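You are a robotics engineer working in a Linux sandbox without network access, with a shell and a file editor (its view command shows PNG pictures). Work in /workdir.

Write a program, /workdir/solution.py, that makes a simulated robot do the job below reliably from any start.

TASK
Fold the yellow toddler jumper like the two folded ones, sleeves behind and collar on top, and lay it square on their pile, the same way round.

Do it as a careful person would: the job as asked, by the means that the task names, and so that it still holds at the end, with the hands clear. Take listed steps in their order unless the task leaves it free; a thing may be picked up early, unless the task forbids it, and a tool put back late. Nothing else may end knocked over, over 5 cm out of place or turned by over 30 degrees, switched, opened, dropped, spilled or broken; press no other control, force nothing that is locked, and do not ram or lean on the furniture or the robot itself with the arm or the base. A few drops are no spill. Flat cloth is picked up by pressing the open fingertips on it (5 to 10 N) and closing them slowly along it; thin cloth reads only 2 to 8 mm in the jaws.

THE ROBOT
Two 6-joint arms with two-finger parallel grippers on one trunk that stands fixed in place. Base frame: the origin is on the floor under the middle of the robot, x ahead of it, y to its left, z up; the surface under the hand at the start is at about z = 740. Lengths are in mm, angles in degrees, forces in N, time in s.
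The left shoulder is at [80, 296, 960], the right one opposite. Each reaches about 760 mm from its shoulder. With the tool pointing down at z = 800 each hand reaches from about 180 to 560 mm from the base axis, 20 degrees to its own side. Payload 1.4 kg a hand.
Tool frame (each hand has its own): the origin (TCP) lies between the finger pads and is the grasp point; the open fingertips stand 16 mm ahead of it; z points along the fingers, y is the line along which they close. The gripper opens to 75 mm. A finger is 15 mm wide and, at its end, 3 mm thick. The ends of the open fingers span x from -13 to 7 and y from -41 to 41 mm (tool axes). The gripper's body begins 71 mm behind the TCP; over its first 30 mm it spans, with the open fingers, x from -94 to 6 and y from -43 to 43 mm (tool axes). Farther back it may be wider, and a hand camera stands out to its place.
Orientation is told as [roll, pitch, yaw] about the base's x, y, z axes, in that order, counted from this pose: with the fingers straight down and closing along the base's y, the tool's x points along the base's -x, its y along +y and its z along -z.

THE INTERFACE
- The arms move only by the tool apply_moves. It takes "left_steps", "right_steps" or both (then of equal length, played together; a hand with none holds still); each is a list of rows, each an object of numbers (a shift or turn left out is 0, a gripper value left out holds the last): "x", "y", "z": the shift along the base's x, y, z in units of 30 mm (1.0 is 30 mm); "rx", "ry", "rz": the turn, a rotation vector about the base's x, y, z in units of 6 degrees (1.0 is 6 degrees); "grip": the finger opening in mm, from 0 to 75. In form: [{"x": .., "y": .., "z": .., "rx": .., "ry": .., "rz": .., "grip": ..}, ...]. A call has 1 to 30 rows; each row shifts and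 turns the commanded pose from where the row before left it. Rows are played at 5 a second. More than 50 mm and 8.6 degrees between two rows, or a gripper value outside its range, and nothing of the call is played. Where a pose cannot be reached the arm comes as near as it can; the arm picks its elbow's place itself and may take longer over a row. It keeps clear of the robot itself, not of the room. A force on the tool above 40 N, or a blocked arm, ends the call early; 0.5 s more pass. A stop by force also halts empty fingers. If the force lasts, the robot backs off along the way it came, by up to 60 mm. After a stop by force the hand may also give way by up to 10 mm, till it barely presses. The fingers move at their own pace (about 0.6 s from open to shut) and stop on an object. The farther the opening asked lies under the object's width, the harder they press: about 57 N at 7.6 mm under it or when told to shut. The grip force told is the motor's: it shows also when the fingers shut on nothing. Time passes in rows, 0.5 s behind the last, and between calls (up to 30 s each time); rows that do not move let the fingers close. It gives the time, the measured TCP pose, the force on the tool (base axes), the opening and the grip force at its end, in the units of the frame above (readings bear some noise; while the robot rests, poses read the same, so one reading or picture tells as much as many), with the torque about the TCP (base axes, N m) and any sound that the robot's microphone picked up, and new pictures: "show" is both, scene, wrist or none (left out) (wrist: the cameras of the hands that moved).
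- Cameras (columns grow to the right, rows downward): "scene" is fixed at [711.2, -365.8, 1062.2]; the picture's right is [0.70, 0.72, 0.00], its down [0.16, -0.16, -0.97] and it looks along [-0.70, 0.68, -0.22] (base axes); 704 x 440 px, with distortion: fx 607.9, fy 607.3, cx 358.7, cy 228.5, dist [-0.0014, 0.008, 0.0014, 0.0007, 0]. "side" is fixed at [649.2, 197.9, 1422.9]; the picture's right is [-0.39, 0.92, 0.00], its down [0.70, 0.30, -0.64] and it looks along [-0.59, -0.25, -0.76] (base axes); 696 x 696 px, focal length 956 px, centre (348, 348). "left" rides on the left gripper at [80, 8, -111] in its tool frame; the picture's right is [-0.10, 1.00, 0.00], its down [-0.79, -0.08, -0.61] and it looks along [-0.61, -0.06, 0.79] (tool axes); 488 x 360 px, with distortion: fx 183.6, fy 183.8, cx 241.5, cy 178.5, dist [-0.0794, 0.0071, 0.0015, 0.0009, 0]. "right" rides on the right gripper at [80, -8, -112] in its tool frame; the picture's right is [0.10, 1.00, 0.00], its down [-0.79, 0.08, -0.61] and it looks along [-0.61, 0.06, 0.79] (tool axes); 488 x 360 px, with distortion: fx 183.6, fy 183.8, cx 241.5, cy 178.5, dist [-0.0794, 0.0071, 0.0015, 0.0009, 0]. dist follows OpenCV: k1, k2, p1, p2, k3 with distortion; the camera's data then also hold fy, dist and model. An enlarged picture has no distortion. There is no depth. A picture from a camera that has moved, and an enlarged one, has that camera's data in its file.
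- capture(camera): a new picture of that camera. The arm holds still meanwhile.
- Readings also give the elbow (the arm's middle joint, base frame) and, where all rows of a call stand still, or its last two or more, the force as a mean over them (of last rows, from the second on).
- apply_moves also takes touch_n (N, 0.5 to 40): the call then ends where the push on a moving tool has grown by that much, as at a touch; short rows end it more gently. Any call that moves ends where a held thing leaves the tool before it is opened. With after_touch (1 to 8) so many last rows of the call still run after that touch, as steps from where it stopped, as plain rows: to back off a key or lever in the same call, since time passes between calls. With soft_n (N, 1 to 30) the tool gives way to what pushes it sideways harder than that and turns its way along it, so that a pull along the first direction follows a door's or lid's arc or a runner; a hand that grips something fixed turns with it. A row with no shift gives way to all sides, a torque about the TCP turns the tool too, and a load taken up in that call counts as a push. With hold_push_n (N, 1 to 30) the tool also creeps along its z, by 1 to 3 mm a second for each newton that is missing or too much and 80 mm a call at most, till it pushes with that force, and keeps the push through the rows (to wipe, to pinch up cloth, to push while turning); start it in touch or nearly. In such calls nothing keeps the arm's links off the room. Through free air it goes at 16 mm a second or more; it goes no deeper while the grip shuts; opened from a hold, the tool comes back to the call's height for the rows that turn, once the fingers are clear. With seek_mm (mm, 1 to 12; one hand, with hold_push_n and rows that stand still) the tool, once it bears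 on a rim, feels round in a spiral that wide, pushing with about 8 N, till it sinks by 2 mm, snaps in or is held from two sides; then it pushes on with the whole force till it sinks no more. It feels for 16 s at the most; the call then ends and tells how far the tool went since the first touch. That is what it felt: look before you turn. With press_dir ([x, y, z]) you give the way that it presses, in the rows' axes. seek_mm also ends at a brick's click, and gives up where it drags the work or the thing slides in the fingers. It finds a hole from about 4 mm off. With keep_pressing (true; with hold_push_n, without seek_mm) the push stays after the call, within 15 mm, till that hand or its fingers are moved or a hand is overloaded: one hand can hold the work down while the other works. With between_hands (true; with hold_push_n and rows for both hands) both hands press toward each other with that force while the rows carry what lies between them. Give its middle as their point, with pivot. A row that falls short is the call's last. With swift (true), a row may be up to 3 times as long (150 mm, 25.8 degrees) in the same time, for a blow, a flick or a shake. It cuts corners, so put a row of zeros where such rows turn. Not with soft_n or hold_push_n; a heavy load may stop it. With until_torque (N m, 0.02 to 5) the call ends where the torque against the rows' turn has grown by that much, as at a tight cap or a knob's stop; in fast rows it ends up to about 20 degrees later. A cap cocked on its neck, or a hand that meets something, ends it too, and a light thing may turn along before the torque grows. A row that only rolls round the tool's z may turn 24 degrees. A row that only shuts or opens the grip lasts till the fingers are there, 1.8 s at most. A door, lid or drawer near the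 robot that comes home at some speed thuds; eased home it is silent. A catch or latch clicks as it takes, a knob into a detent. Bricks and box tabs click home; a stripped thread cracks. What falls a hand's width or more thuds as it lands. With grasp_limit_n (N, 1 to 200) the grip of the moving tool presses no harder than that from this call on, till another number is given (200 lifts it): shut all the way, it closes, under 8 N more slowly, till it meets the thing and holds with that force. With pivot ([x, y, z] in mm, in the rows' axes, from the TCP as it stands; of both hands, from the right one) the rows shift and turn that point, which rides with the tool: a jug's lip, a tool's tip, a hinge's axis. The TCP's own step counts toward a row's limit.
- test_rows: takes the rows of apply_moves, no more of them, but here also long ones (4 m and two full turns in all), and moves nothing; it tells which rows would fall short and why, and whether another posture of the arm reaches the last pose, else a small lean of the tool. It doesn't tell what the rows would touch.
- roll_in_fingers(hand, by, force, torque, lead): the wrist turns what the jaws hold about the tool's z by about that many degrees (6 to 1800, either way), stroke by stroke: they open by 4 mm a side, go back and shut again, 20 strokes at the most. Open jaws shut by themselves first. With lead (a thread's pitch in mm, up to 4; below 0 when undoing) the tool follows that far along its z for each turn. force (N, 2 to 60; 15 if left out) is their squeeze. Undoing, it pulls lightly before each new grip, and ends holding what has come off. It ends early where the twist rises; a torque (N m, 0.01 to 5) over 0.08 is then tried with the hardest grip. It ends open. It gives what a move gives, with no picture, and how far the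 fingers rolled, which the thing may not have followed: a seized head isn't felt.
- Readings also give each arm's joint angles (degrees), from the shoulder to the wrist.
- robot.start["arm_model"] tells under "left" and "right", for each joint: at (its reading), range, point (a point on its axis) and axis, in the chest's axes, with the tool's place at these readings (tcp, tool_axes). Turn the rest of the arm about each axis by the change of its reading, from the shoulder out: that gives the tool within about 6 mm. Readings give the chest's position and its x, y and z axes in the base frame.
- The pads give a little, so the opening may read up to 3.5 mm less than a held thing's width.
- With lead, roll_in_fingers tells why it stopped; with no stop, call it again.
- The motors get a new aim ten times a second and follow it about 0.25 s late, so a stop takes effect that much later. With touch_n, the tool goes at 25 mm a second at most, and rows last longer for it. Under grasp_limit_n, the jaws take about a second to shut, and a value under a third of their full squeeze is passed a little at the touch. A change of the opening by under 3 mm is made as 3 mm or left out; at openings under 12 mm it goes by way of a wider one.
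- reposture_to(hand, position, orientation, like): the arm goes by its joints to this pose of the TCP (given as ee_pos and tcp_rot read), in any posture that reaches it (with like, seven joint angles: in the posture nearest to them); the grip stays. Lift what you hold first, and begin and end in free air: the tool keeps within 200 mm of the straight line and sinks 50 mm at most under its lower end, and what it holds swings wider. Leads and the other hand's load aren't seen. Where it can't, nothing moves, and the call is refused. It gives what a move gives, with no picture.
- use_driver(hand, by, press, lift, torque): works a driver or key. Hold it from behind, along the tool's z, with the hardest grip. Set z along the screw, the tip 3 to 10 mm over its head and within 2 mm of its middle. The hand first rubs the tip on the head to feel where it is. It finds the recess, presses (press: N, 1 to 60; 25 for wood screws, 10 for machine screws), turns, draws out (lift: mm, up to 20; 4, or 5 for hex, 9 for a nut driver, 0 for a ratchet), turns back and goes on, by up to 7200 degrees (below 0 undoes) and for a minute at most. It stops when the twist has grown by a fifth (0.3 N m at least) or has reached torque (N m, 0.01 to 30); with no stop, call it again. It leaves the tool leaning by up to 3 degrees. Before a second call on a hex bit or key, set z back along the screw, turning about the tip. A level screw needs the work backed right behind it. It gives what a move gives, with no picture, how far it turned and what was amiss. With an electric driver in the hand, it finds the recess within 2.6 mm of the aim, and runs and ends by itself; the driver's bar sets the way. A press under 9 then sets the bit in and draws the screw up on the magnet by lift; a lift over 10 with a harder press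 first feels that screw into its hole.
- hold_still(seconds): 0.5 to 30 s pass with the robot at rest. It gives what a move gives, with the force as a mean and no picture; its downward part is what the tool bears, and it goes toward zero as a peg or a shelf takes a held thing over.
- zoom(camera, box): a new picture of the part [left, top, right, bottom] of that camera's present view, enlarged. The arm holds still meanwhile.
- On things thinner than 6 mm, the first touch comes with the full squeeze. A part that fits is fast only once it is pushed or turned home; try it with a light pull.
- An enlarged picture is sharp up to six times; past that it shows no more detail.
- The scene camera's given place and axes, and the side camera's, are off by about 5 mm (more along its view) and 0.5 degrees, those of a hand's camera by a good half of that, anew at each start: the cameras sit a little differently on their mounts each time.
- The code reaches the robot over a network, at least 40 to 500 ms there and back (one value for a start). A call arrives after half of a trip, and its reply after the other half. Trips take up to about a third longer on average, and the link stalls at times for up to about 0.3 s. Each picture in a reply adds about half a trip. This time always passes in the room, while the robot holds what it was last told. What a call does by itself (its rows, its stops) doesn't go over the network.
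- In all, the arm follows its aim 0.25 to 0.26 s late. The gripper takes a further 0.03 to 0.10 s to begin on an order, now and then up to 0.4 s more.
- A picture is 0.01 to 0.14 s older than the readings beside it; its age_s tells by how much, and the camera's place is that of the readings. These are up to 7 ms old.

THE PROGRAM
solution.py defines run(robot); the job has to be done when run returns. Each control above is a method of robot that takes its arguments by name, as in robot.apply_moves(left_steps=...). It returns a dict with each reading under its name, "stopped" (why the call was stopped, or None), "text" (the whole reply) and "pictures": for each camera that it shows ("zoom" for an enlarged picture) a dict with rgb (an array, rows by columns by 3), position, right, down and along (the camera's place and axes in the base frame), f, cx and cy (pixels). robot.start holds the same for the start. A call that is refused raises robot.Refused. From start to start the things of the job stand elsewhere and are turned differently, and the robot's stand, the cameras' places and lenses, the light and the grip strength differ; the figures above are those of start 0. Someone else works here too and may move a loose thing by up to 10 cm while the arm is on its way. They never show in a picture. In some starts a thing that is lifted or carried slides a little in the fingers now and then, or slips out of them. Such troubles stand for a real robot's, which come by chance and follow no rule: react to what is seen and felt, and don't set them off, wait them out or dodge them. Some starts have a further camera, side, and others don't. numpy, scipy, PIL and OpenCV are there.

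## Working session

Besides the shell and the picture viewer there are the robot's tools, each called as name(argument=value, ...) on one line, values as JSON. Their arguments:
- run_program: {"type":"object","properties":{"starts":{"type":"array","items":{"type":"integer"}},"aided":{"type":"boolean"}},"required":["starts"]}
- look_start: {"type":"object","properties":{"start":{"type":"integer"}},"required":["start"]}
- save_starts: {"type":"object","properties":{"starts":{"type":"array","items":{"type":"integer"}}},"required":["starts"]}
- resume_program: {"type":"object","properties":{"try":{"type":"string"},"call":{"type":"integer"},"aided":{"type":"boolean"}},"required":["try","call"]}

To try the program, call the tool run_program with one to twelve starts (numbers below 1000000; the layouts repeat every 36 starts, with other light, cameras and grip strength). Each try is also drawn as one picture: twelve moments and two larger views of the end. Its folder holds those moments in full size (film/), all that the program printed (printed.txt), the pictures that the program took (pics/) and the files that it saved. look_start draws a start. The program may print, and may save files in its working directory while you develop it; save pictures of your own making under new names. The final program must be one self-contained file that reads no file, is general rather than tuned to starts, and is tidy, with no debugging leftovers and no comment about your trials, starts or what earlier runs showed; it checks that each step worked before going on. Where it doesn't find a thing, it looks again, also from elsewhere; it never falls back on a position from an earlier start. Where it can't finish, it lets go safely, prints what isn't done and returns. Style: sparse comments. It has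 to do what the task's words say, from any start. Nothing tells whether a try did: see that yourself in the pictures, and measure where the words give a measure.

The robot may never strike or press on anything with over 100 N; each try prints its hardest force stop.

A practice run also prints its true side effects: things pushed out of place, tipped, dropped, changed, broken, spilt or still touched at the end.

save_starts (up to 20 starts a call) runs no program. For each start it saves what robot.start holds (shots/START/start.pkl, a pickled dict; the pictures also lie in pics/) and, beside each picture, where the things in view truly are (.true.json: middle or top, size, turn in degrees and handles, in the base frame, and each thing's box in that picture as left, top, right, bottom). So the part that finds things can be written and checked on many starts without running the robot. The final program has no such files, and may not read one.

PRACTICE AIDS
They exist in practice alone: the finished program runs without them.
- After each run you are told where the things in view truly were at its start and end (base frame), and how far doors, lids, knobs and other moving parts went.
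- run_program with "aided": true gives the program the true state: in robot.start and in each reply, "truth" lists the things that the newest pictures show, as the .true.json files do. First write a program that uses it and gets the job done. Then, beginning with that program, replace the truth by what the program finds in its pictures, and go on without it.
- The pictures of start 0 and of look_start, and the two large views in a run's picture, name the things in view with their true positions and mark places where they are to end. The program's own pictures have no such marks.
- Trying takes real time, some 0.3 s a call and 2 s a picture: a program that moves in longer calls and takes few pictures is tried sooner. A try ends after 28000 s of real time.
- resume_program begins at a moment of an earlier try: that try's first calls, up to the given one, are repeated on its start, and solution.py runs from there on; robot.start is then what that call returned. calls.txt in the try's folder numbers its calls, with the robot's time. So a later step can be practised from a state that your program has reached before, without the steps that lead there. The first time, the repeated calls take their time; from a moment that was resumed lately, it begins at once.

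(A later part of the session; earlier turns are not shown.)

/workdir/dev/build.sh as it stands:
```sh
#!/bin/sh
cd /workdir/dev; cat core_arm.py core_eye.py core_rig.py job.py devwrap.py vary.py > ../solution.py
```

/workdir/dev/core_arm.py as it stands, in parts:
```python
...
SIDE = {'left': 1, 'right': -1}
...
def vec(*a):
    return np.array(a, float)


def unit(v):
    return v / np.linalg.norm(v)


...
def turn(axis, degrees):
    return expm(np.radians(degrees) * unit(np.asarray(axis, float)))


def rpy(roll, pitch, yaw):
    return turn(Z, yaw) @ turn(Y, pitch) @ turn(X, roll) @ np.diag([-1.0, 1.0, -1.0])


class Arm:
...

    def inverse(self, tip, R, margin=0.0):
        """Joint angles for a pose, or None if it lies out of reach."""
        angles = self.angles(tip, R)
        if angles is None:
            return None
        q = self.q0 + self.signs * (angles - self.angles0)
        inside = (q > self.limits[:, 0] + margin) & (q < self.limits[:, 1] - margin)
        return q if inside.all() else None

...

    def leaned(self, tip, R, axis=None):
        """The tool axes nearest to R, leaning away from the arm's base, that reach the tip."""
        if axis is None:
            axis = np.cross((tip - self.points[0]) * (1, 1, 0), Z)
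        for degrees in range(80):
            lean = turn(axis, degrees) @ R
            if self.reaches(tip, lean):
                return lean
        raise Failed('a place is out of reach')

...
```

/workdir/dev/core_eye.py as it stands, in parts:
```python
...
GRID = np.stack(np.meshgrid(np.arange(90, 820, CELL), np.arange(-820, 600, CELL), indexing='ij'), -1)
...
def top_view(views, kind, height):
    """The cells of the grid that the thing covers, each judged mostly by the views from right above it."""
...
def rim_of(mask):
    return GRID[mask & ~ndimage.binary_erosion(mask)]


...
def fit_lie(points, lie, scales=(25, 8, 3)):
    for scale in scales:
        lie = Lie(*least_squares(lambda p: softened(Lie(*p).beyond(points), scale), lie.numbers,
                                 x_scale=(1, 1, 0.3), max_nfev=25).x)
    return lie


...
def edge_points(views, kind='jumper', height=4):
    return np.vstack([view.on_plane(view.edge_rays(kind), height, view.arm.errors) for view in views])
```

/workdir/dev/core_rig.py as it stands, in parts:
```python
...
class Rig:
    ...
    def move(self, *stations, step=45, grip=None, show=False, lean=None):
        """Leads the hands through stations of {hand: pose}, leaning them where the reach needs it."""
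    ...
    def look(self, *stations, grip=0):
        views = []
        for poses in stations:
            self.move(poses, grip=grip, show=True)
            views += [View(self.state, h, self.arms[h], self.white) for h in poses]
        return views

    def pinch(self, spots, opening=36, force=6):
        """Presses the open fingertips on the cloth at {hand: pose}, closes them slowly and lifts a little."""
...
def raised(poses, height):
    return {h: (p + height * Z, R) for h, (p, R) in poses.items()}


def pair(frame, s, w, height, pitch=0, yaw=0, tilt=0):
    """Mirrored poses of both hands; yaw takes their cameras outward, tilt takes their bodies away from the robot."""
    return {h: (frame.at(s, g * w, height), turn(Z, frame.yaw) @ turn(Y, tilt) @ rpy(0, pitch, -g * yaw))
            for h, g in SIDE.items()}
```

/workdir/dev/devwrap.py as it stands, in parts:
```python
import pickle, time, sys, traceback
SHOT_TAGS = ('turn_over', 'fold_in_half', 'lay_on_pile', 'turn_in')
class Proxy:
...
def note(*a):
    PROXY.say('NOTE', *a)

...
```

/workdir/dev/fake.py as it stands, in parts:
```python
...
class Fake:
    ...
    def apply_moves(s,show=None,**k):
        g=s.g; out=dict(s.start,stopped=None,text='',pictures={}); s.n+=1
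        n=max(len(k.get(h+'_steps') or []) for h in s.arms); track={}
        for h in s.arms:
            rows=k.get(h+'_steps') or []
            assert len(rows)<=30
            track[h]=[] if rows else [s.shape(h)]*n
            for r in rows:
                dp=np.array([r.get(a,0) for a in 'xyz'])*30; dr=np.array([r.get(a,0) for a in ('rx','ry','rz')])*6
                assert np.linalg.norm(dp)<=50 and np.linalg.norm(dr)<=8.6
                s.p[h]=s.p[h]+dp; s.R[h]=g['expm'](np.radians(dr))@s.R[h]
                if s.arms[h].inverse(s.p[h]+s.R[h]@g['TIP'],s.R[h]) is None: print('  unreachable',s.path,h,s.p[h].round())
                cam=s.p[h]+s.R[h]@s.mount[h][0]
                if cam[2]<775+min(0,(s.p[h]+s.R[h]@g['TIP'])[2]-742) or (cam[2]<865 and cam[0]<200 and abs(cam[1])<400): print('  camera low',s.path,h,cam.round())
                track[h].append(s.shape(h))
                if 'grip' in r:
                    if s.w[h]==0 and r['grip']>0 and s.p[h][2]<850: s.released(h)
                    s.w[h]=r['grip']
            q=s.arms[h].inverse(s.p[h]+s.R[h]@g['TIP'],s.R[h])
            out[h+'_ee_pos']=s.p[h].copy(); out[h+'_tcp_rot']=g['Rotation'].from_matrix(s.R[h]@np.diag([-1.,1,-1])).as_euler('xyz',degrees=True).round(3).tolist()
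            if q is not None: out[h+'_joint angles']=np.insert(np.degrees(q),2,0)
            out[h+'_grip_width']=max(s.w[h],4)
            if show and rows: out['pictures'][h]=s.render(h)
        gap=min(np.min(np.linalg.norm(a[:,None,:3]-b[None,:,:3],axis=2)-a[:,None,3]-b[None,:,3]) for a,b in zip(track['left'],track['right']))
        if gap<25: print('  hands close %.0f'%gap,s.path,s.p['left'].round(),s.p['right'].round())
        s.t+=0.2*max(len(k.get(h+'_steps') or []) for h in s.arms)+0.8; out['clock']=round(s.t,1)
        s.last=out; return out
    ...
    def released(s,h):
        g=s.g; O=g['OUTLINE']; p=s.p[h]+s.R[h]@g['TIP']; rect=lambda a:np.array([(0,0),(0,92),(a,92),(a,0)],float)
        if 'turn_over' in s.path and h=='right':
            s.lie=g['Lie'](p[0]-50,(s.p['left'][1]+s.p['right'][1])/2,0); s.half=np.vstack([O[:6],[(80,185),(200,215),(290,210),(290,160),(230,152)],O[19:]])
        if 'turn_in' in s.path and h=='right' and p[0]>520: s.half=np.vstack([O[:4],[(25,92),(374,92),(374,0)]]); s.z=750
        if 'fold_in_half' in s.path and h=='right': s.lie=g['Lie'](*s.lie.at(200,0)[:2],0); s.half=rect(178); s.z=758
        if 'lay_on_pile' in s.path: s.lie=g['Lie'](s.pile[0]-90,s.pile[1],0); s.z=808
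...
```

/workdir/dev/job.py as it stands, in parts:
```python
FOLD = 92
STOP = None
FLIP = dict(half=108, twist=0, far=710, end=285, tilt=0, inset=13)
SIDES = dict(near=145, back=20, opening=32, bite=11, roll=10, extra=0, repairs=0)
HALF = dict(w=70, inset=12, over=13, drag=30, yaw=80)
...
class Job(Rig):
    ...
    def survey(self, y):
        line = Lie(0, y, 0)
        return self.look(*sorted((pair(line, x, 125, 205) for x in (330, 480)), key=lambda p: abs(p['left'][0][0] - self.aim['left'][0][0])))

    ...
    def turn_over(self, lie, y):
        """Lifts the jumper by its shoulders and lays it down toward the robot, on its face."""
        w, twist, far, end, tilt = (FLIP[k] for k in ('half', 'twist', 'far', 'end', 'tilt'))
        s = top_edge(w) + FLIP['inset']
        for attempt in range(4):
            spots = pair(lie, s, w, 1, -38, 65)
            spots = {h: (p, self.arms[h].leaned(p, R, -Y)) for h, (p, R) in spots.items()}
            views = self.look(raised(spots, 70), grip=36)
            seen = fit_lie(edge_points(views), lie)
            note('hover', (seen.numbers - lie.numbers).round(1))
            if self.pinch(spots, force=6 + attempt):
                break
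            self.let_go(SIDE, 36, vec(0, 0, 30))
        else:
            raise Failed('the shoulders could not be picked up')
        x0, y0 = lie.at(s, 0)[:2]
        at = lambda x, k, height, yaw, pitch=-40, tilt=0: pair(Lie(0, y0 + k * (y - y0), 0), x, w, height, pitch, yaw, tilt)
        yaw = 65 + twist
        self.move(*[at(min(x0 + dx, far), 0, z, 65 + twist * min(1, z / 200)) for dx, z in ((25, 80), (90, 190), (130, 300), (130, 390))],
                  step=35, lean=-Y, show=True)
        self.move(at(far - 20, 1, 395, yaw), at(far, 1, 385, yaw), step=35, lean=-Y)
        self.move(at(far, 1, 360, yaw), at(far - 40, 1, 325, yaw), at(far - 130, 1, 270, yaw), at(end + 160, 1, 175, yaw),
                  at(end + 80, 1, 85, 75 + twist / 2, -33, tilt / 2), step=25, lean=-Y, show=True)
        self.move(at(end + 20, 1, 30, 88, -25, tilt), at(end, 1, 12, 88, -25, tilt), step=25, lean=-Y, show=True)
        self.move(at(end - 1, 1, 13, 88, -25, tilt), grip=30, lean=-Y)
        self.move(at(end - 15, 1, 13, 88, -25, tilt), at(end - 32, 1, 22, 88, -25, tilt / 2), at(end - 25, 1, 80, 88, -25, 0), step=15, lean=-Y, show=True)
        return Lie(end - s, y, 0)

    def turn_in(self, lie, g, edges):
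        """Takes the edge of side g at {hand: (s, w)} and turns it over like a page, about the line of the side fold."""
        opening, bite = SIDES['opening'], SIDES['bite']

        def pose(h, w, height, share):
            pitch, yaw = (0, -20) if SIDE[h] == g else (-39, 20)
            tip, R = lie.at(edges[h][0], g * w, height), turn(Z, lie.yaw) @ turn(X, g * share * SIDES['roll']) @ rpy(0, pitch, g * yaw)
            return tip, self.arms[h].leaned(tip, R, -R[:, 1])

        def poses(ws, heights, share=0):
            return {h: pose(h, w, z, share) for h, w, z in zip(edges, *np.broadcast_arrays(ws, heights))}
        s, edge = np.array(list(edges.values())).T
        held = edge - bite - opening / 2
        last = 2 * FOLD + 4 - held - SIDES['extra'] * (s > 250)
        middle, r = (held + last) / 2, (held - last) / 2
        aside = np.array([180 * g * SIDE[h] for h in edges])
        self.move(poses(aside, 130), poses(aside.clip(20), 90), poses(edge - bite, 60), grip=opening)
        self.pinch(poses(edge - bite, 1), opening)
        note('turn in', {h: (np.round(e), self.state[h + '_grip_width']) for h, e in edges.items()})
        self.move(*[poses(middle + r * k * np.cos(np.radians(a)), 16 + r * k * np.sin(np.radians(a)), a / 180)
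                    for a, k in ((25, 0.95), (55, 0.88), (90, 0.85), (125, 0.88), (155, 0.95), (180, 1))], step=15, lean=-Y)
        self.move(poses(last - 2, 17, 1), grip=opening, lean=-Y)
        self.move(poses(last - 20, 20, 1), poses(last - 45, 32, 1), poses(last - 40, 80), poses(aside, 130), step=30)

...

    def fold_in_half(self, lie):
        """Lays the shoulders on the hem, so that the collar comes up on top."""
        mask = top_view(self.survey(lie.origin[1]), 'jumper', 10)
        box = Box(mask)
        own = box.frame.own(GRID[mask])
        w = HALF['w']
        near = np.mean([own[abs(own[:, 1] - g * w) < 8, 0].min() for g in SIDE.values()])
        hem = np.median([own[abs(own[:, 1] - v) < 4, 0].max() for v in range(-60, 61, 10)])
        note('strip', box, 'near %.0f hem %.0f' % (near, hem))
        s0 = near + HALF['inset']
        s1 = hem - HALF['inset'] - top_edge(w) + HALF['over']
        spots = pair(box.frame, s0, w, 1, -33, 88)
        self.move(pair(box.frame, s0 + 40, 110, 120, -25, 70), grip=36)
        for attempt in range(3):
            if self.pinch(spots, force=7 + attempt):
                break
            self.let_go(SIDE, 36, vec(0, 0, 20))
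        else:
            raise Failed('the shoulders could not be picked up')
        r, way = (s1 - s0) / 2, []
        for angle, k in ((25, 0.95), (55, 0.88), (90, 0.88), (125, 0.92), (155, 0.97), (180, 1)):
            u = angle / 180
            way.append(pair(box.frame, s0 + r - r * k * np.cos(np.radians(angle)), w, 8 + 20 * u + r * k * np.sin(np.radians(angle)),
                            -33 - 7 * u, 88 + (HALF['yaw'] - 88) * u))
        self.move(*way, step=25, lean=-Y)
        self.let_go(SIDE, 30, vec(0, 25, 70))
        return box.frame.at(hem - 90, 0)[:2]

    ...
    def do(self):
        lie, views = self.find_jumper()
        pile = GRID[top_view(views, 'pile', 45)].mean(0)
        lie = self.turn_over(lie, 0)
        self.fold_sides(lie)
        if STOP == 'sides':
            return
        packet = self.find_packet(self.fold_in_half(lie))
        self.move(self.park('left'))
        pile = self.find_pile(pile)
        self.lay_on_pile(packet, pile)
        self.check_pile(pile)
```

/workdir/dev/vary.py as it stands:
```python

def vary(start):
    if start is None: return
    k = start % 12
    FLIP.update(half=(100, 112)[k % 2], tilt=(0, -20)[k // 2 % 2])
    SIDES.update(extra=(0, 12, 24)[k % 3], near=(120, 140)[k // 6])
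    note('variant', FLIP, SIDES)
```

```bash
cd /workdir/dev; cp job.py job_014.py; python3 - <<'E'
import re
s=open('core_arm.py').read()
old=s[s.index("    def inverse(self"):s.index("    def leaned(self")]
new='''    def inverse(self, tip, R):
        """Joint angles for a pose, or None if it lies too far off."""
        angles = self.angles(tip, R)
        return None if angles is None else self.q0 + self.signs * (angles - self.angles0)

    def reaches(self, tip, R):
        out = unit((tip - self.points[0]) * (1, 1, 0))
        low, high = self.limits.T + self.errors[:6]
        return all(q is not None and ((q > low + 0.06) & (q < high - 0.06)).all()
                   for q in (self.inverse(tip + k * out, R) for k in (0, 8)))

'''
open('core_arm.py','w').write(s.replace(old,new))
s=open('fake.py').read()
s=s.replace("if s.arms[h].inverse(s.p[h]+s.R[h]@g['TIP'],s.R[h]) is None: print","q=s.arms[h].inverse(s.p[h]+s.R[h]@g['TIP'],s.R[h])\n                if q is None or (q<s.arms[h].limits[:,0]).any() or (q>s.arms[h].limits[:,1]).any(): print")
s=s.replace("if 'turn_in' in s.path and h=='right' and p[0]>520:","if 'fold_sleeves' in s.path and h=='right': s.half=np.vstack([O[:5],[(35,135),(190,198),(200,160),(248,152)],O[19:]])\n        if 'turn_in' in s.path and h=='right':")
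open('fake.py','w').write(s)

s=open('job.py').read()
s=s.replace("SIDES = dict(near=145, back=20, opening=32, bite=11, roll=10, extra=0, repairs=0)","SIDES = dict(s=160, shift=-15, opening=32, bite=11, roll=20, k=0.88, last=187)\nPRE = dict(on=True, angle=22, top=(35, 135))")
old=s[s.index("    def turn_in(self"):s.index("    def fold_in_half(self")]
new='''    def turn_in(self, lie, moves):
        """Takes the edges of {hand: (from, to)}, each given as (s, w), and turns them over one after the other."""
        opening, bite = SIDES['opening'], SIDES['bite']

        def pose(h, place, height, roll=0):
            g = SIDE[h]
            return {h: (lie.at(place[0], g * place[1], height), turn(Z, lie.yaw) @ turn(X, g * roll) @ rpy(0, 0, 0))}
        spots = {}
        for h, (edge, _) in moves.items():
            spots.update(pose(h, edge - (0, bite), 1))
        self.move(raised(spots, 70), grip=opening)
        self.pinch(spots, opening)
        note('turn in', {h: (np.round(m).tolist(), self.state[h + '_grip_width']) for h, m in moves.items()})
        waiting = list(moves)
        for h, (edge, last) in moves.items():
            waiting.remove(h)
            held = edge - (0, bite + opening / 2)
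            middle, r = (held + last) / 2, (held - last) / 2
            aside = {}
            for other in waiting:
                aside.update(pose(other, moves[other][0] - (0, bite + 3), 19, -25))
            way = [{**aside, **pose(h, middle + r * k * np.cos(np.radians(a)), 16 + np.linalg.norm(r) * k * np.sin(np.radians(a)), SIDES['roll'] * a / 180)}
                   for a, k in zip((25, 55, 90, 125, 155, 180), 1 - (1 - SIDES['k']) * vec(0.4, 0.85, 1, 0.85, 0.4, 0))]
            self.move(*way, step=18)
            self.move(pose(h, last - (0, 2), 17, SIDES['roll']), grip=opening)
            self.move(pose(h, last - (0, 20), 20, SIDES['roll']), pose(h, last - (0, 40), 32, SIDES['roll']), pose(h, last - (0, 20), 90),
                      pose(h, (last[0], 190), 130, -10), step=35)

    def fold_sides(self, lie):
        mask = top_view(self.survey(lie.origin[1]), 'jumper', 6)
        lie = self.lie_on_face(mask, lie)
        own = lie.own(GRID[mask])
        s, moves = SIDES['s'], {}
        for h, g in SIDE.items():
            edge = (g * own[abs(own[:, 0] - s) < 7, 1]).max()
            moves[h] = vec(s, edge), vec(s + SIDES['shift'], SIDES['last'] - (edge - SIDES['bite'] - SIDES['opening'] / 2))
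        self.turn_in(lie, moves)
        self.widths(lie)

    def lie_on_face(self, mask, lie):
        """The frame of the jumper on its face, from its shoulders and its hem."""
        rim = rim_of(mask)
        own = lie.own(rim)
        rim = rim[(abs(own[:, 1]) < 105) & (abs(own[:, 0] - 185) > 100)]
        seen = fit_lie(rim, lie, (10, 4))
        note('on face', lie.numbers.round(), seen.numbers.round(1))
        return lie

    def widths(self, lie):
        own = lie.own(GRID[top_view(self.survey(lie.origin[1]), 'jumper', 10)])
        note('widths', [[int((g * own[abs(own[:, 0] - s) < 10, 1]).max(initial=0)) for s in (40, 100, 180, 260, 310, 345)] for g in (1, -1)])

    def fold_sleeves(self, lie):
        """Turns each sleeve over onto the front, so that it lies along the side."""
        angle = np.radians(PRE['angle'])
        across, spot = vec(-np.sin(angle), np.cos(angle)), vec(236, 355)
        r = (spot - PRE['top']) @ across - 14
        at = lambda place, height: pair(lie, *place, height, 0, PRE['angle'])
        self.move(at(spot, 90), grip=34)
        self.pinch(at(spot, 1), 34)
        middle = spot - (r + 14) * across
        self.move(*[at(middle + r * k * np.cos(np.radians(a)) * across, 14 + r * k * np.sin(np.radians(a)))
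                    for a, k in ((25, 0.95), (55, 0.88), (90, 0.85), (125, 0.88), (155, 0.95), (180, 1))], step=30)
        self.move(at(middle - (r + 2) * across, 15), grip=34)
        self.move(at(middle - (r + 12) * across, 22), at(middle - (r + 12) * across, 100), step=30)
        self.look(pair(lie, 180, 125, 205))

'''
s=s.replace(old,new)
s=s.replace("        lie = self.turn_over(lie, 0)\n","        if PRE['on']:\n            self.fold_sleeves(lie)\n        lie = self.turn_over(lie, 0)\n")
s=s.replace("""            views = self.look(raised(spots, 70), grip=36)
            seen = fit_lie(edge_points(views), lie)
            note('hover', (seen.numbers - lie.numbers).round(1))
""","""            self.look(raised(spots, 70), grip=36)
""")
s=s.replace("STOP = None","STOP = 'sides'")
open('job.py','w').write(s)
open('vary.py','w').write('''
def vary(start):
    if start is None: return
    k = start % 12
    PRE.update(on=k not in (1, 6, 8, 11))
    FLIP.update(half=(112, 150, 135, 112, 135, 112, 135, 135, 150, 112, 135, 135)[k])
    SIDES.update(s=(160, 185)[k // 6], shift=(-10, -25, -40)[k % 3])
    note('variant', PRE['on'], FLIP['half'], SIDES)
''')
s=open('devwrap.py').read()
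s=s.replace("SHOT_TAGS = ('turn_over', 'fold_in_half', 'lay_on_pile', 'turn_in')","SHOT_TAGS = ('turn_over', 'fold_in_half', 'lay_on_pile')")
open('devwrap.py','w').write(s)
E
./build.sh; V=1 python3 fake.py 0 3 9 10 6
```

```text
NOTE variant True 112 {'s': 160, 'shift': -10, 'opening': 32, 'bite': 11, 'roll': 20, 'k': 0.88, 'last': 187}
NOTE jumper [546.5  99.6 180. ] miss 0.3 [array([ 0.1,  0.1, -0.4,  0.4,  0. ,  0.1]), array([ 0. ,  0.1, -0.4,  0.4, -0.1,  0. ])]
NOTE on face [245.   0.   0.] [231.9  -0.3   0. ]
NOTE turn in {'left': ([[160.0, 208.0], [150.0, 6.0]], 4), 'right': ([[160.0, 208.0], [150.0, 6.0]], 4)}
NOTE widths [[92, 92, 92, 92, 92, 92], [92, 92, 92, 92, 92, 92]]
NOTE variant True 112 {'s': 160, 'shift': -10, 'opening': 32, 'bite': 11, 'roll': 20, 'k': 0.88, 'last': 187}
NOTE jumper [653.2 -47.6 180. ] miss 0.3 [array([ 0. ,  0. , -0.3,  0.4, -0. ,  0. ]), array([ 0.1,  0. , -0.3,  0.3,  0. ,  0. ])]
NOTE on face [245.   0.   0.] [233.1   0.6   0. ]
NOTE turn in {'left': ([[160.0, 208.0], [150.0, 6.0]], 4), 'right': ([[160.0, 206.0], [150.0, 8.0]], 4)}
NOTE widths [[92, 92, 92, 92, 92, 92], [92, 92, 92, 92, 92, 92]]
NOTE variant True 112 {'s': 185, 'shift': -10, 'opening': 32, 'bite': 11, 'roll': 20, 'k': 0.88, 'last': 187}
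NOTE jumper [550.5 -99.9 180. ] miss 0.3 [array([-0. ,  0.1, -0.4,  0.4, -0.1,  0. ]), array([ 0.1,  0.1, -0.4,  0.4,  0. ,  0. ])]
NOTE on face [245.   0.   0.] [233.1  -0.5   0. ]
NOTE turn in {'left': ([[185.0, 214.0], [175.0, 0.0]], 4), 'right': ([[185.0, 214.0], [175.0, 0.0]], 4)}
NOTE widths [[92, 92, 92, 92, 92, 92], [92, 92, 92, 92, 92, 92]]
NOTE variant True 135 {'s': 185, 'shift': -25, 'opening': 32, 'bite': 11, 'roll': 20, 'k': 0.88, 'last': 187}
NOTE jumper [650.3 -49.7 180. ] miss 0.3 [array([ 0. ,  0. , -0.3,  0.4, -0. ,  0. ]), array([ 0.1,  0. , -0.3,  0.3,  0. ,  0. ])]
NOTE on face [236.   0.   0.] [ 2.331e+02  5.000e-01 -1.000e-01]
NOTE turn in {'left': ([[185.0, 212.0], [160.0, 2.0]], 4), 'right': ([[185.0, 212.0], [160.0, 2.0]], 4)}
NOTE widths [[92, 92, 92, 92, 92, 92], [92, 92, 92, 92, 92, 92]]
NOTE variant False 135 {'s': 185, 'shift': -10, 'opening': 32, 'bite': 11, 'roll': 20, 'k': 0.88, 'last': 187}
NOTE jumper [650.4 -99.6 180.1] miss 0.3 [array([ 0. ,  0.1, -0.4,  0.4, -0. ,  0. ]), array([ 0.1,  0. , -0.3,  0.3,  0. , -0. ])]
NOTE on face [236.   0.   0.] [233.1  -0.5  -0. ]
NOTE turn in {'left': ([[185.0, 212.0], [175.0, 2.0]], 4), 'right': ([[185.0, 212.0], [175.0, 2.0]], 4)}
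NOTE widths [[92, 92, 92, 92, 92, 92], [92, 92, 92, 92, 92, 92]]
start 0
  time 97 calls 43
start 3
  time 97 calls 43
start 9
  time 98 calls 43
start 10
  time 97 calls 43
start 6
  time 80 calls 34
```

run_program(starts=[0,1,2,3,4,5,6,7,8,9,10,11])

```text
start 0: the program ran to its end; ended at 97 s after 53 calls; force stops 0; side effects: none; picture: runs/015_start0/film.png
truly, at the start (base frame, mm): yellow toddler jumper middle [359.0, 101.0, 742.0], its own corners (two of the hem, then the upper outer ends) [[259.0, 454.0, 746.0], [257.0, -252.0, 746.0], [500.0, -64.0, 741.0], [501.0, 265.0, 741.0]], the middle of its top edge [542.0, 100.0, 742.0], 100% lying open; folded toddler jumper middle [302.0, -454.0, 778.0], turned -89.0 degrees; folded toddler jumper middle [296.0, -447.0, 753.0], turned -91.0 degrees
truly, at the end (base frame, mm): yellow toddler jumper middle [427.0, 16.0, 750.0], its own corners (two of the hem, then the upper outer ends) [[548.0, 138.0, 756.0], [555.0, -88.0, 760.0], [289.0, -30.0, 746.0], [279.0, 79.0, 764.0]], the middle of its top edge [248.0, 6.0, 742.0], 50% lying open; folded toddler jumper middle [302.0, -454.0, 778.0], turned -89.0 degrees; folded toddler jumper middle [296.0, -447.0, 753.0], turned -91.0 degrees

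start 1: the program ran to its end; ended at 87 s after 42 calls; force stops 0; side effects: wren jumper is still touched; picture: runs/015_start1/film.png
truly, at the start (base frame, mm): yellow toddler jumper middle [442.0, 12.0, 742.0], its own corners (two of the hem, then the upper outer ends) [[362.0, 371.0, 746.0], [320.0, -334.0, 746.0], [574.0, -160.0, 741.0], [593.0, 168.0, 741.0]], the middle of its top edge [625.0, 1.0, 742.0], 100% lying open; folded toddler jumper middle [352.0, -554.0, 778.0], turned -89.0 degrees; folded toddler jumper middle [346.0, -547.0, 753.0], turned -91.0 degrees
truly, at the end (base frame, mm): yellow toddler jumper middle [380.0, -3.0, 750.0], its own corners (two of the hem, then the upper outer ends) [[433.0, 99.0, 754.0], [435.0, -98.0, 748.0], [279.0, -74.0, 759.0], [257.0, 59.0, 762.0]], the middle of its top edge [320.0, 3.0, 746.0], 50% lying open
FAILED 42 Stopped('out of reach') ['fold_sides', 'turn_in', 'move', 'play']

start 2: the program ran to its end; ended at 147 s after 72 calls; force stops 0; side effects: wren jumper is still touched; picture: runs/015_start2/film.png
truly, at the start (base frame, mm): yellow toddler jumper middle [430.0, 66.0, 742.0], its own corners (two of the hem, then the upper outer ends) [[313.0, 414.0, 746.0], [346.0, -291.0, 746.0], [579.0, -91.0, 741.0], [564.0, 237.0, 741.0]], the middle of its top edge [613.0, 75.0, 742.0], 100% lying open
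truly, at the end (base frame, mm): yellow toddler jumper middle [398.0, 4.0, 750.0], its own corners (two of the hem, then the upper outer ends) [[506.0, 121.0, 745.0], [449.0, -133.0, 745.0], [256.0, -83.0, 757.0], [262.0, 99.0, 751.0]], the middle of its top edge [227.0, -2.0, 742.0], 52% lying open
FAILED 72 Stopped('out of reach') ['fold_sides', 'turn_in', 'move', 'play']

start 3: the program ran to its end; ended at 107 s after 53 calls; force stops 0; side effects: none; picture: runs/015_start3/film.png
truly, at the start (base frame, mm): yellow toddler jumper middle [466.0, -47.0, 742.0], its own corners (two of the hem, then the upper outer ends) [[368.0, 307.0, 746.0], [363.0, -399.0, 746.0], [606.0, -212.0, 741.0], [609.0, 116.0, 741.0]], the middle of its top edge [649.0, -48.0, 742.0], 100% lying open; folded toddler jumper middle [352.0, -604.0, 778.0], turned -89.0 degrees; folded toddler jumper middle [346.0, -597.0, 753.0], turned -91.0 degrees
truly, at the end (base frame, mm): yellow toddler jumper middle [427.0, 6.0, 750.0], its own corners (two of the hem, then the upper outer ends) [[536.0, 142.0, 745.0], [568.0, -92.0, 763.0], [301.0, -89.0, 767.0], [278.0, 80.0, 757.0]], the middle of its top edge [244.0, -10.0, 742.0], 52% lying open

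start 4: the program ran to its end; ended at 119 s after 60 calls; force stops 0; side effects: none; picture: runs/015_start4/film.png
truly, at the start (base frame, mm): yellow toddler jumper middle [441.0, 1.0, 742.0], its own corners (two of the hem, then the upper outer ends) [[350.0, 357.0, 746.0], [330.0, -349.0, 746.0], [578.0, -167.0, 741.0], [587.0, 161.0, 741.0]], the middle of its top edge [624.0, -4.0, 742.0], 100% lying open
truly, at the end (base frame, mm): yellow toddler jumper middle [425.0, -5.0, 749.0], its own corners (two of the hem, then the upper outer ends) [[534.0, 113.0, 752.0], [560.0, -133.0, 745.0], [287.0, -105.0, 762.0], [278.0, 80.0, 746.0]], the middle of its top edge [246.0, -3.0, 742.0], 53% lying open

start 5: the program ran to its end; ended at 96 s after 53 calls; force stops 0; side effects: none; picture: runs/015_start5/film.png
truly, at the start (base frame, mm): yellow toddler jumper middle [380.0, 68.0, 742.0], its own corners (two of the hem, then the upper outer ends) [[299.0, 426.0, 746.0], [260.0, -279.0, 746.0], [512.0, -104.0, 741.0], [531.0, 224.0, 741.0]], the middle of its top edge [563.0, 58.0, 742.0], 100% lying open; folded toddler jumper middle [302.0, -504.0, 778.0], turned -89.0 degrees; folded toddler jumper middle [296.0, -497.0, 753.0], turned -91.0 degrees
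truly, at the end (base frame, mm): yellow toddler jumper middle [410.0, 2.0, 750.0], its own corners (two of the hem, then the upper outer ends) [[515.0, 135.0, 745.0], [502.0, -128.0, 745.0], [264.0, -70.0, 760.0], [281.0, 123.0, 760.0]], the middle of its top edge [244.0, -17.0, 742.0], 51% lying open

start 6: the program ran to its end; ended at 105 s after 44 calls; force stops 0; side effects: none; picture: runs/015_start6/film.png
truly, at the start (base frame, mm): yellow toddler jumper middle [463.0, -100.0, 742.0], its own corners (two of the hem, then the upper outer ends) [[362.0, 253.0, 746.0], [362.0, -453.0, 746.0], [605.0, -265.0, 741.0], [605.0, 64.0, 741.0]], the middle of its top edge [646.0, -100.0, 742.0], 100% lying open; folded toddler jumper middle [402.0, -604.0, 778.0], turned -89.0 degrees; folded toddler jumper middle [396.0, -597.0, 753.0], turned -91.0 degrees
truly, at the end (base frame, mm): yellow toddler jumper middle [420.0, 2.0, 747.0], its own corners (two of the hem, then the upper outer ends) [[485.0, 157.0, 745.0], [490.0, -127.0, 757.0], [314.0, -61.0, 763.0], [294.0, 54.0, 747.0]], the middle of its top edge [236.0, -8.0, 742.0], 60% lying open

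start 7: the program ran to its end; ended at 92 s after 53 calls; force stops 0; side effects: none; picture: runs/015_start7/film.png
truly, at the start (base frame, mm): yellow toddler jumper middle [413.0, 50.0, 742.0], its own corners (two of the hem, then the upper outer ends) [[312.0, 403.0, 746.0], [312.0, -303.0, 746.0], [555.0, -115.0, 741.0], [555.0, 214.0, 741.0]], the middle of its top edge [596.0, 50.0, 742.0], 100% lying open
truly, at the end (base frame, mm): yellow toddler jumper middle [413.0, -6.0, 750.0], its own corners (two of the hem, then the upper outer ends) [[536.0, 117.0, 746.0], [525.0, -128.0, 745.0], [279.0, -141.0, 755.0], [276.0, 92.0, 759.0]], the middle of its top edge [239.0, 7.0, 742.0], 53% lying open; folded toddler jumper middle [352.0, -454.0, 778.0], turned -89.0 degrees; folded toddler jumper middle [346.0, -447.0, 753.0], turned -91.0 degrees

start 8: the program ran to its end; ended at 85 s after 42 calls; force stops 0; side effects: wren jumper is still touched; picture: runs/015_start8/film.png
truly, at the start (base frame, mm): yellow toddler jumper middle [413.0, 0.0, 742.0], its own corners (two of the hem, then the upper outer ends) [[312.0, 353.0, 746.0], [312.0, -353.0, 746.0], [555.0, -165.0, 741.0], [555.0, 164.0, 741.0]], the middle of its top edge [596.0, 0.0, 742.0], 100% lying open; folded toddler jumper middle [352.0, -504.0, 778.0], turned -89.0 degrees; folded toddler jumper middle [346.0, -497.0, 753.0], turned -91.0 degrees
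truly, at the end (base frame, mm): yellow toddler jumper middle [397.0, 1.0, 748.0], its own corners (two of the hem, then the upper outer ends) [[453.0, 108.0, 747.0], [430.0, -88.0, 746.0], [270.0, -84.0, 750.0], [278.0, 73.0, 745.0]], the middle of its top edge [228.0, -1.0, 742.0], 62% lying open
FAILED 42 Stopped('out of reach') ['fold_sides', 'turn_in', 'move', 'play']

start 9: the program ran to its end; ended at 112 s after 53 calls; force stops 0; side effects: none; picture: runs/015_start9/film.png
truly, at the start (base frame, mm): yellow toddler jumper middle [363.0, -100.0, 742.0], its own corners (two of the hem, then the upper outer ends) [[262.0, 253.0, 746.0], [262.0, -453.0, 746.0], [505.0, -264.0, 741.0], [505.0, 64.0, 741.0]], the middle of its top edge [546.0, -100.0, 742.0], 100% lying open; folded toddler jumper middle [302.0, -604.0, 778.0], turned -89.0 degrees; folded toddler jumper middle [296.0, -597.0, 753.0], turned -91.0 degrees
truly, at the end (base frame, mm): yellow toddler jumper middle [430.0, -9.0, 750.0], its own corners (two of the hem, then the upper outer ends) [[566.0, 101.0, 755.0], [562.0, -100.0, 762.0], [313.0, -130.0, 768.0], [314.0, 80.0, 770.0]], the middle of its top edge [242.0, -7.0, 742.0], 52% lying open

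start 10: the program ran to its end; ended at 130 s after 74 calls; force stops 0; side effects: none; picture: runs/015_start10/film.png
truly, at the start (base frame, mm): yellow toddler jumper middle [463.0, -50.0, 742.0], its own corners (two of the hem, then the upper outer ends) [[362.0, 303.0, 746.0], [362.0, -403.0, 746.0], [605.0, -215.0, 741.0], [605.0, 114.0, 741.0]], the middle of its top edge [646.0, -50.0, 742.0], 100% lying open; folded toddler jumper middle [402.0, -554.0, 778.0], turned -89.0 degrees; folded toddler jumper middle [396.0, -547.0, 753.0], turned -91.0 degrees
truly, at the end (base frame, mm): yellow toddler jumper middle [414.0, 8.0, 748.0], its own corners (two of the hem, then the upper outer ends) [[512.0, 133.0, 750.0], [552.0, -100.0, 744.0], [282.0, -128.0, 747.0], [306.0, 144.0, 765.0]], the middle of its top edge [232.0, 21.0, 742.0], 59% lying open

start 11: the program ran to its end; ended at 91 s after 42 calls; force stops 0; side effects: wren jumper is still touched; picture: runs/015_start11/film.png
truly, at the start (base frame, mm): yellow toddler jumper middle [363.0, 50.0, 742.0], its own corners (two of the hem, then the upper outer ends) [[262.0, 403.0, 746.0], [262.0, -303.0, 746.0], [505.0, -114.0, 741.0], [505.0, 214.0, 741.0]], the middle of its top edge [546.0, 50.0, 742.0], 100% lying open; folded toddler jumper middle [302.0, -454.0, 778.0], turned -89.0 degrees; folded toddler jumper middle [296.0, -447.0, 753.0], turned -91.0 degrees
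truly, at the end (base frame, mm): yellow toddler jumper middle [410.0, -2.0, 748.0], its own corners (two of the hem, then the upper outer ends) [[470.0, 91.0, 747.0], [461.0, -108.0, 760.0], [286.0, -75.0, 745.0], [287.0, 61.0, 745.0]], the middle of its top edge [242.0, -4.0, 742.0], 59% lying open
FAILED 42 Stopped('out of reach') ['fold_sides', 'turn_in', 'move', 'play']
```

```bash
cd /workdir/dev; for s in 0 1 2 3 4 5 6 7 8 9 10 11; do echo "== $s"; grep "NOTE\|    |" ../runs/015_start$s/log.txt | grep -v jumper | cut -c6-170; done; python3 tv.py 015 0,1,2,3,4,5,6,7,8,9,10,11 fold_sides 230 1.4 6;  cp ../v/a.png ../v/b.png; python3 tv.py 015 0,2,3,4,5,7,9,10 fold_sleeves 260 1.3 6
```

```text
== 0
variant True 112 {'s': 160, 'shift': -10, 'opening': 32, 'bite': 11, 'roll': 20, 'k': 0.88, 'last': 187}
on face [245.   0.   0.] [233.5  29.9   0.4]
turn in {'left': ([[160.0, 170.0], [150.0, 44.0]], 4.7), 'right': ([[160.0, 194.0], [150.0, 20.0]], 4.3)}
widths [[106, 102, 106, 116, 128, 114], [90, 92, 88, 96, 100, 104]]
== 1
variant False 150 {'s': 160, 'shift': -25, 'opening': 32, 'bite': 11, 'roll': 20, 'k': 0.88, 'last': 187}
on face [230.   0.   0.] [272.2  -8.6  13.1]
turn in {'left': ([[160.0, 232.0], [135.0, -18.0]], 3.2), 'right': ([[160.0, 232.0], [135.0, -18.0]], 3.5)}
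 right hand out of reach, approached as far as the arm can: row 1 (row 1: the arm would meet the other arm; short by 12.0 mm and 2.0 degrees)
FAILED Stopped('out of reach') [('do', 651), ('fold_sides', 544), ('turn_in', 533), ('move', 371), ('play', 360)]
== 2
variant True 135 {'s': 160, 'shift': -40, 'opening': 32, 'bite': 11, 'roll': 20, 'k': 0.88, 'last': 187}
on face [236.   0.   0.] [211.7 -24.6  -1.3]
turn in {'left': ([[160.0, 178.0], [120.0, 36.0]], 4.2), 'right': ([[160.0, 200.0], [120.0, 14.0]], 3.6)}
 right hand out of reach, approached as far as the arm can: row 2 (row 2: the arm would meet the other arm; short by 12.0 mm and 2.0 degrees)
FAILED Stopped('out of reach') [('do', 651), ('fold_sides', 544), ('turn_in', 533), ('move', 371), ('play', 360)]
== 3
variant True 112 {'s': 160, 'shift': -10, 'opening': 32, 'bite': 11, 'roll': 20, 'k': 0.88, 'last': 187}
on face [245.   0.   0.] [226.5 -30.9   2. ]
turn in {'left': ([[160.0, 164.0], [150.0, 50.0]], 4.3), 'right': ([[160.0, 186.0], [150.0, 28.0]], 4.1)}
widths [[100, 98, 104, 134, 130, 74], [118, 96, 100, 100, 104, 102]]
== 4
variant True 135 {'s': 160, 'shift': -25, 'opening': 32, 'bite': 11, 'roll': 20, 'k': 0.88, 'last': 187}
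on face [236.   0.   0.] [235.1   2.9   0.6]
turn in {'left': ([[160.0, 190.0], [135.0, 24.0]], 4.0), 'right': ([[160.0, 166.0], [135.0, 48.0]], 5.0)}
widths [[116, 102, 100, 110, 124, 100], [120, 110, 98, 118, 130, 112]]
== 5
variant True 112 {'s': 160, 'shift': -40, 'opening': 32, 'bite': 11, 'roll': 20, 'k': 0.88, 'last': 187}
on face [245.   0.   0.] [232.3  -5.9   1.4]
turn in {'left': ([[160.0, 162.0], [120.0, 52.0]], 4.0), 'right': ([[160.0, 174.0], [120.0, 40.0]], 4.6)}
widths [[124, 106, 96, 128, 106, 0], [114, 98, 100, 128, 120, 0]]
== 6
variant False 135 {'s': 185, 'shift': -10, 'opening': 32, 'bite': 11, 'roll': 20, 'k': 0.88, 'last': 187}
on face [236.   0.   0.] [213.2 -31.   -1. ]
turn in {'left': ([[185.0, 198.0], [175.0, 16.0]], 3.6), 'right': ([[185.0, 212.0], [175.0, 2.0]], 4.0)}
widths [[100, 108, 124, 124, 114, 112], [104, 114, 128, 132, 134, 136]]
== 7
variant True 135 {'s': 185, 'shift': -25, 'opening': 32, 'bite': 11, 'roll': 20, 'k': 0.88, 'last': 187}
on face [236.   0.   0.] [231.1  -3.4   0.3]
turn in {'left': ([[185.0, 170.0], [160.0, 44.0]], 4.1), 'right': ([[185.0, 154.0], [160.0, 60.0]], 3.5)}
widths [[116, 106, 94, 114, 122, 90], [140, 124, 108, 120, 122, 82]]
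== 8
variant False 150 {'s': 185, 'shift': -40, 'opening': 32, 'bite': 11, 'roll': 20, 'k': 0.88, 'last': 187}
on face [230.   0.   0.] [207.5  49.8  -2.9]
turn in {'left': ([[185.0, 218.0], [145.0, -4.0]], 2.2), 'right': ([[185.0, 226.0], [145.0, -12.0]], 3.6)}
 right hand out of reach, approached as far as the arm can: row 1 (row 1: the arm would meet the other arm; short by 13.0 mm and 2.0 degrees)
FAILED Stopped('out of reach') [('do', 651), ('fold_sides', 544), ('turn_in', 533), ('move', 371), ('play', 360)]
== 9
variant True 112 {'s': 185, 'shift': -10, 'opening': 32, 'bite': 11, 'roll': 20, 'k': 0.88, 'last': 187}
on face [245.   0.   0.] [233.2   2.6   0. ]
turn in {'left': ([[185.0, 180.0], [175.0, 34.0]], 3.7), 'right': ([[185.0, 178.0], [175.0, 36.0]], 3.7)}
widths [[102, 92, 98, 100, 108, 120], [120, 122, 100, 100, 106, 100]]
== 10
variant True 135 {'s': 185, 'shift': -25, 'opening': 32, 'bite': 11, 'roll': 20, 'k': 0.88, 'last': 187}
on face [236.   0.   0.] [223.3  14.4   0.8]
turn in {'left': ([[185.0, 182.0], [160.0, 32.0]], 4.0), 'right': ([[185.0, 154.0], [160.0, 60.0]], 2.0)}
widths [[132, 132, 96, 124, 106, 84], [134, 142, 144, 128, 114, 100]]
== 11
variant False 135 {'s': 185, 'shift': -40, 'opening': 32, 'bite': 11, 'roll': 20, 'k': 0.88, 'last': 187}
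on face [236.   0.   0.] [213.5 -43.9   0.7]
turn in {'left': ([[185.0, 220.0], [145.0, -6.0]], 2.6), 'right': ([[185.0, 220.0], [145.0, -6.0]], 2.6)}
 right hand out of reach, approached as far as the arm can: row 2 (row 2: the arm would meet the other arm; short by 24.0 mm and 3.0 degrees)
FAILED Stopped('out of reach') [('do', 651), ('fold_sides', 544), ('turn_in', 533), ('move', 371), ('play', 360)]
```

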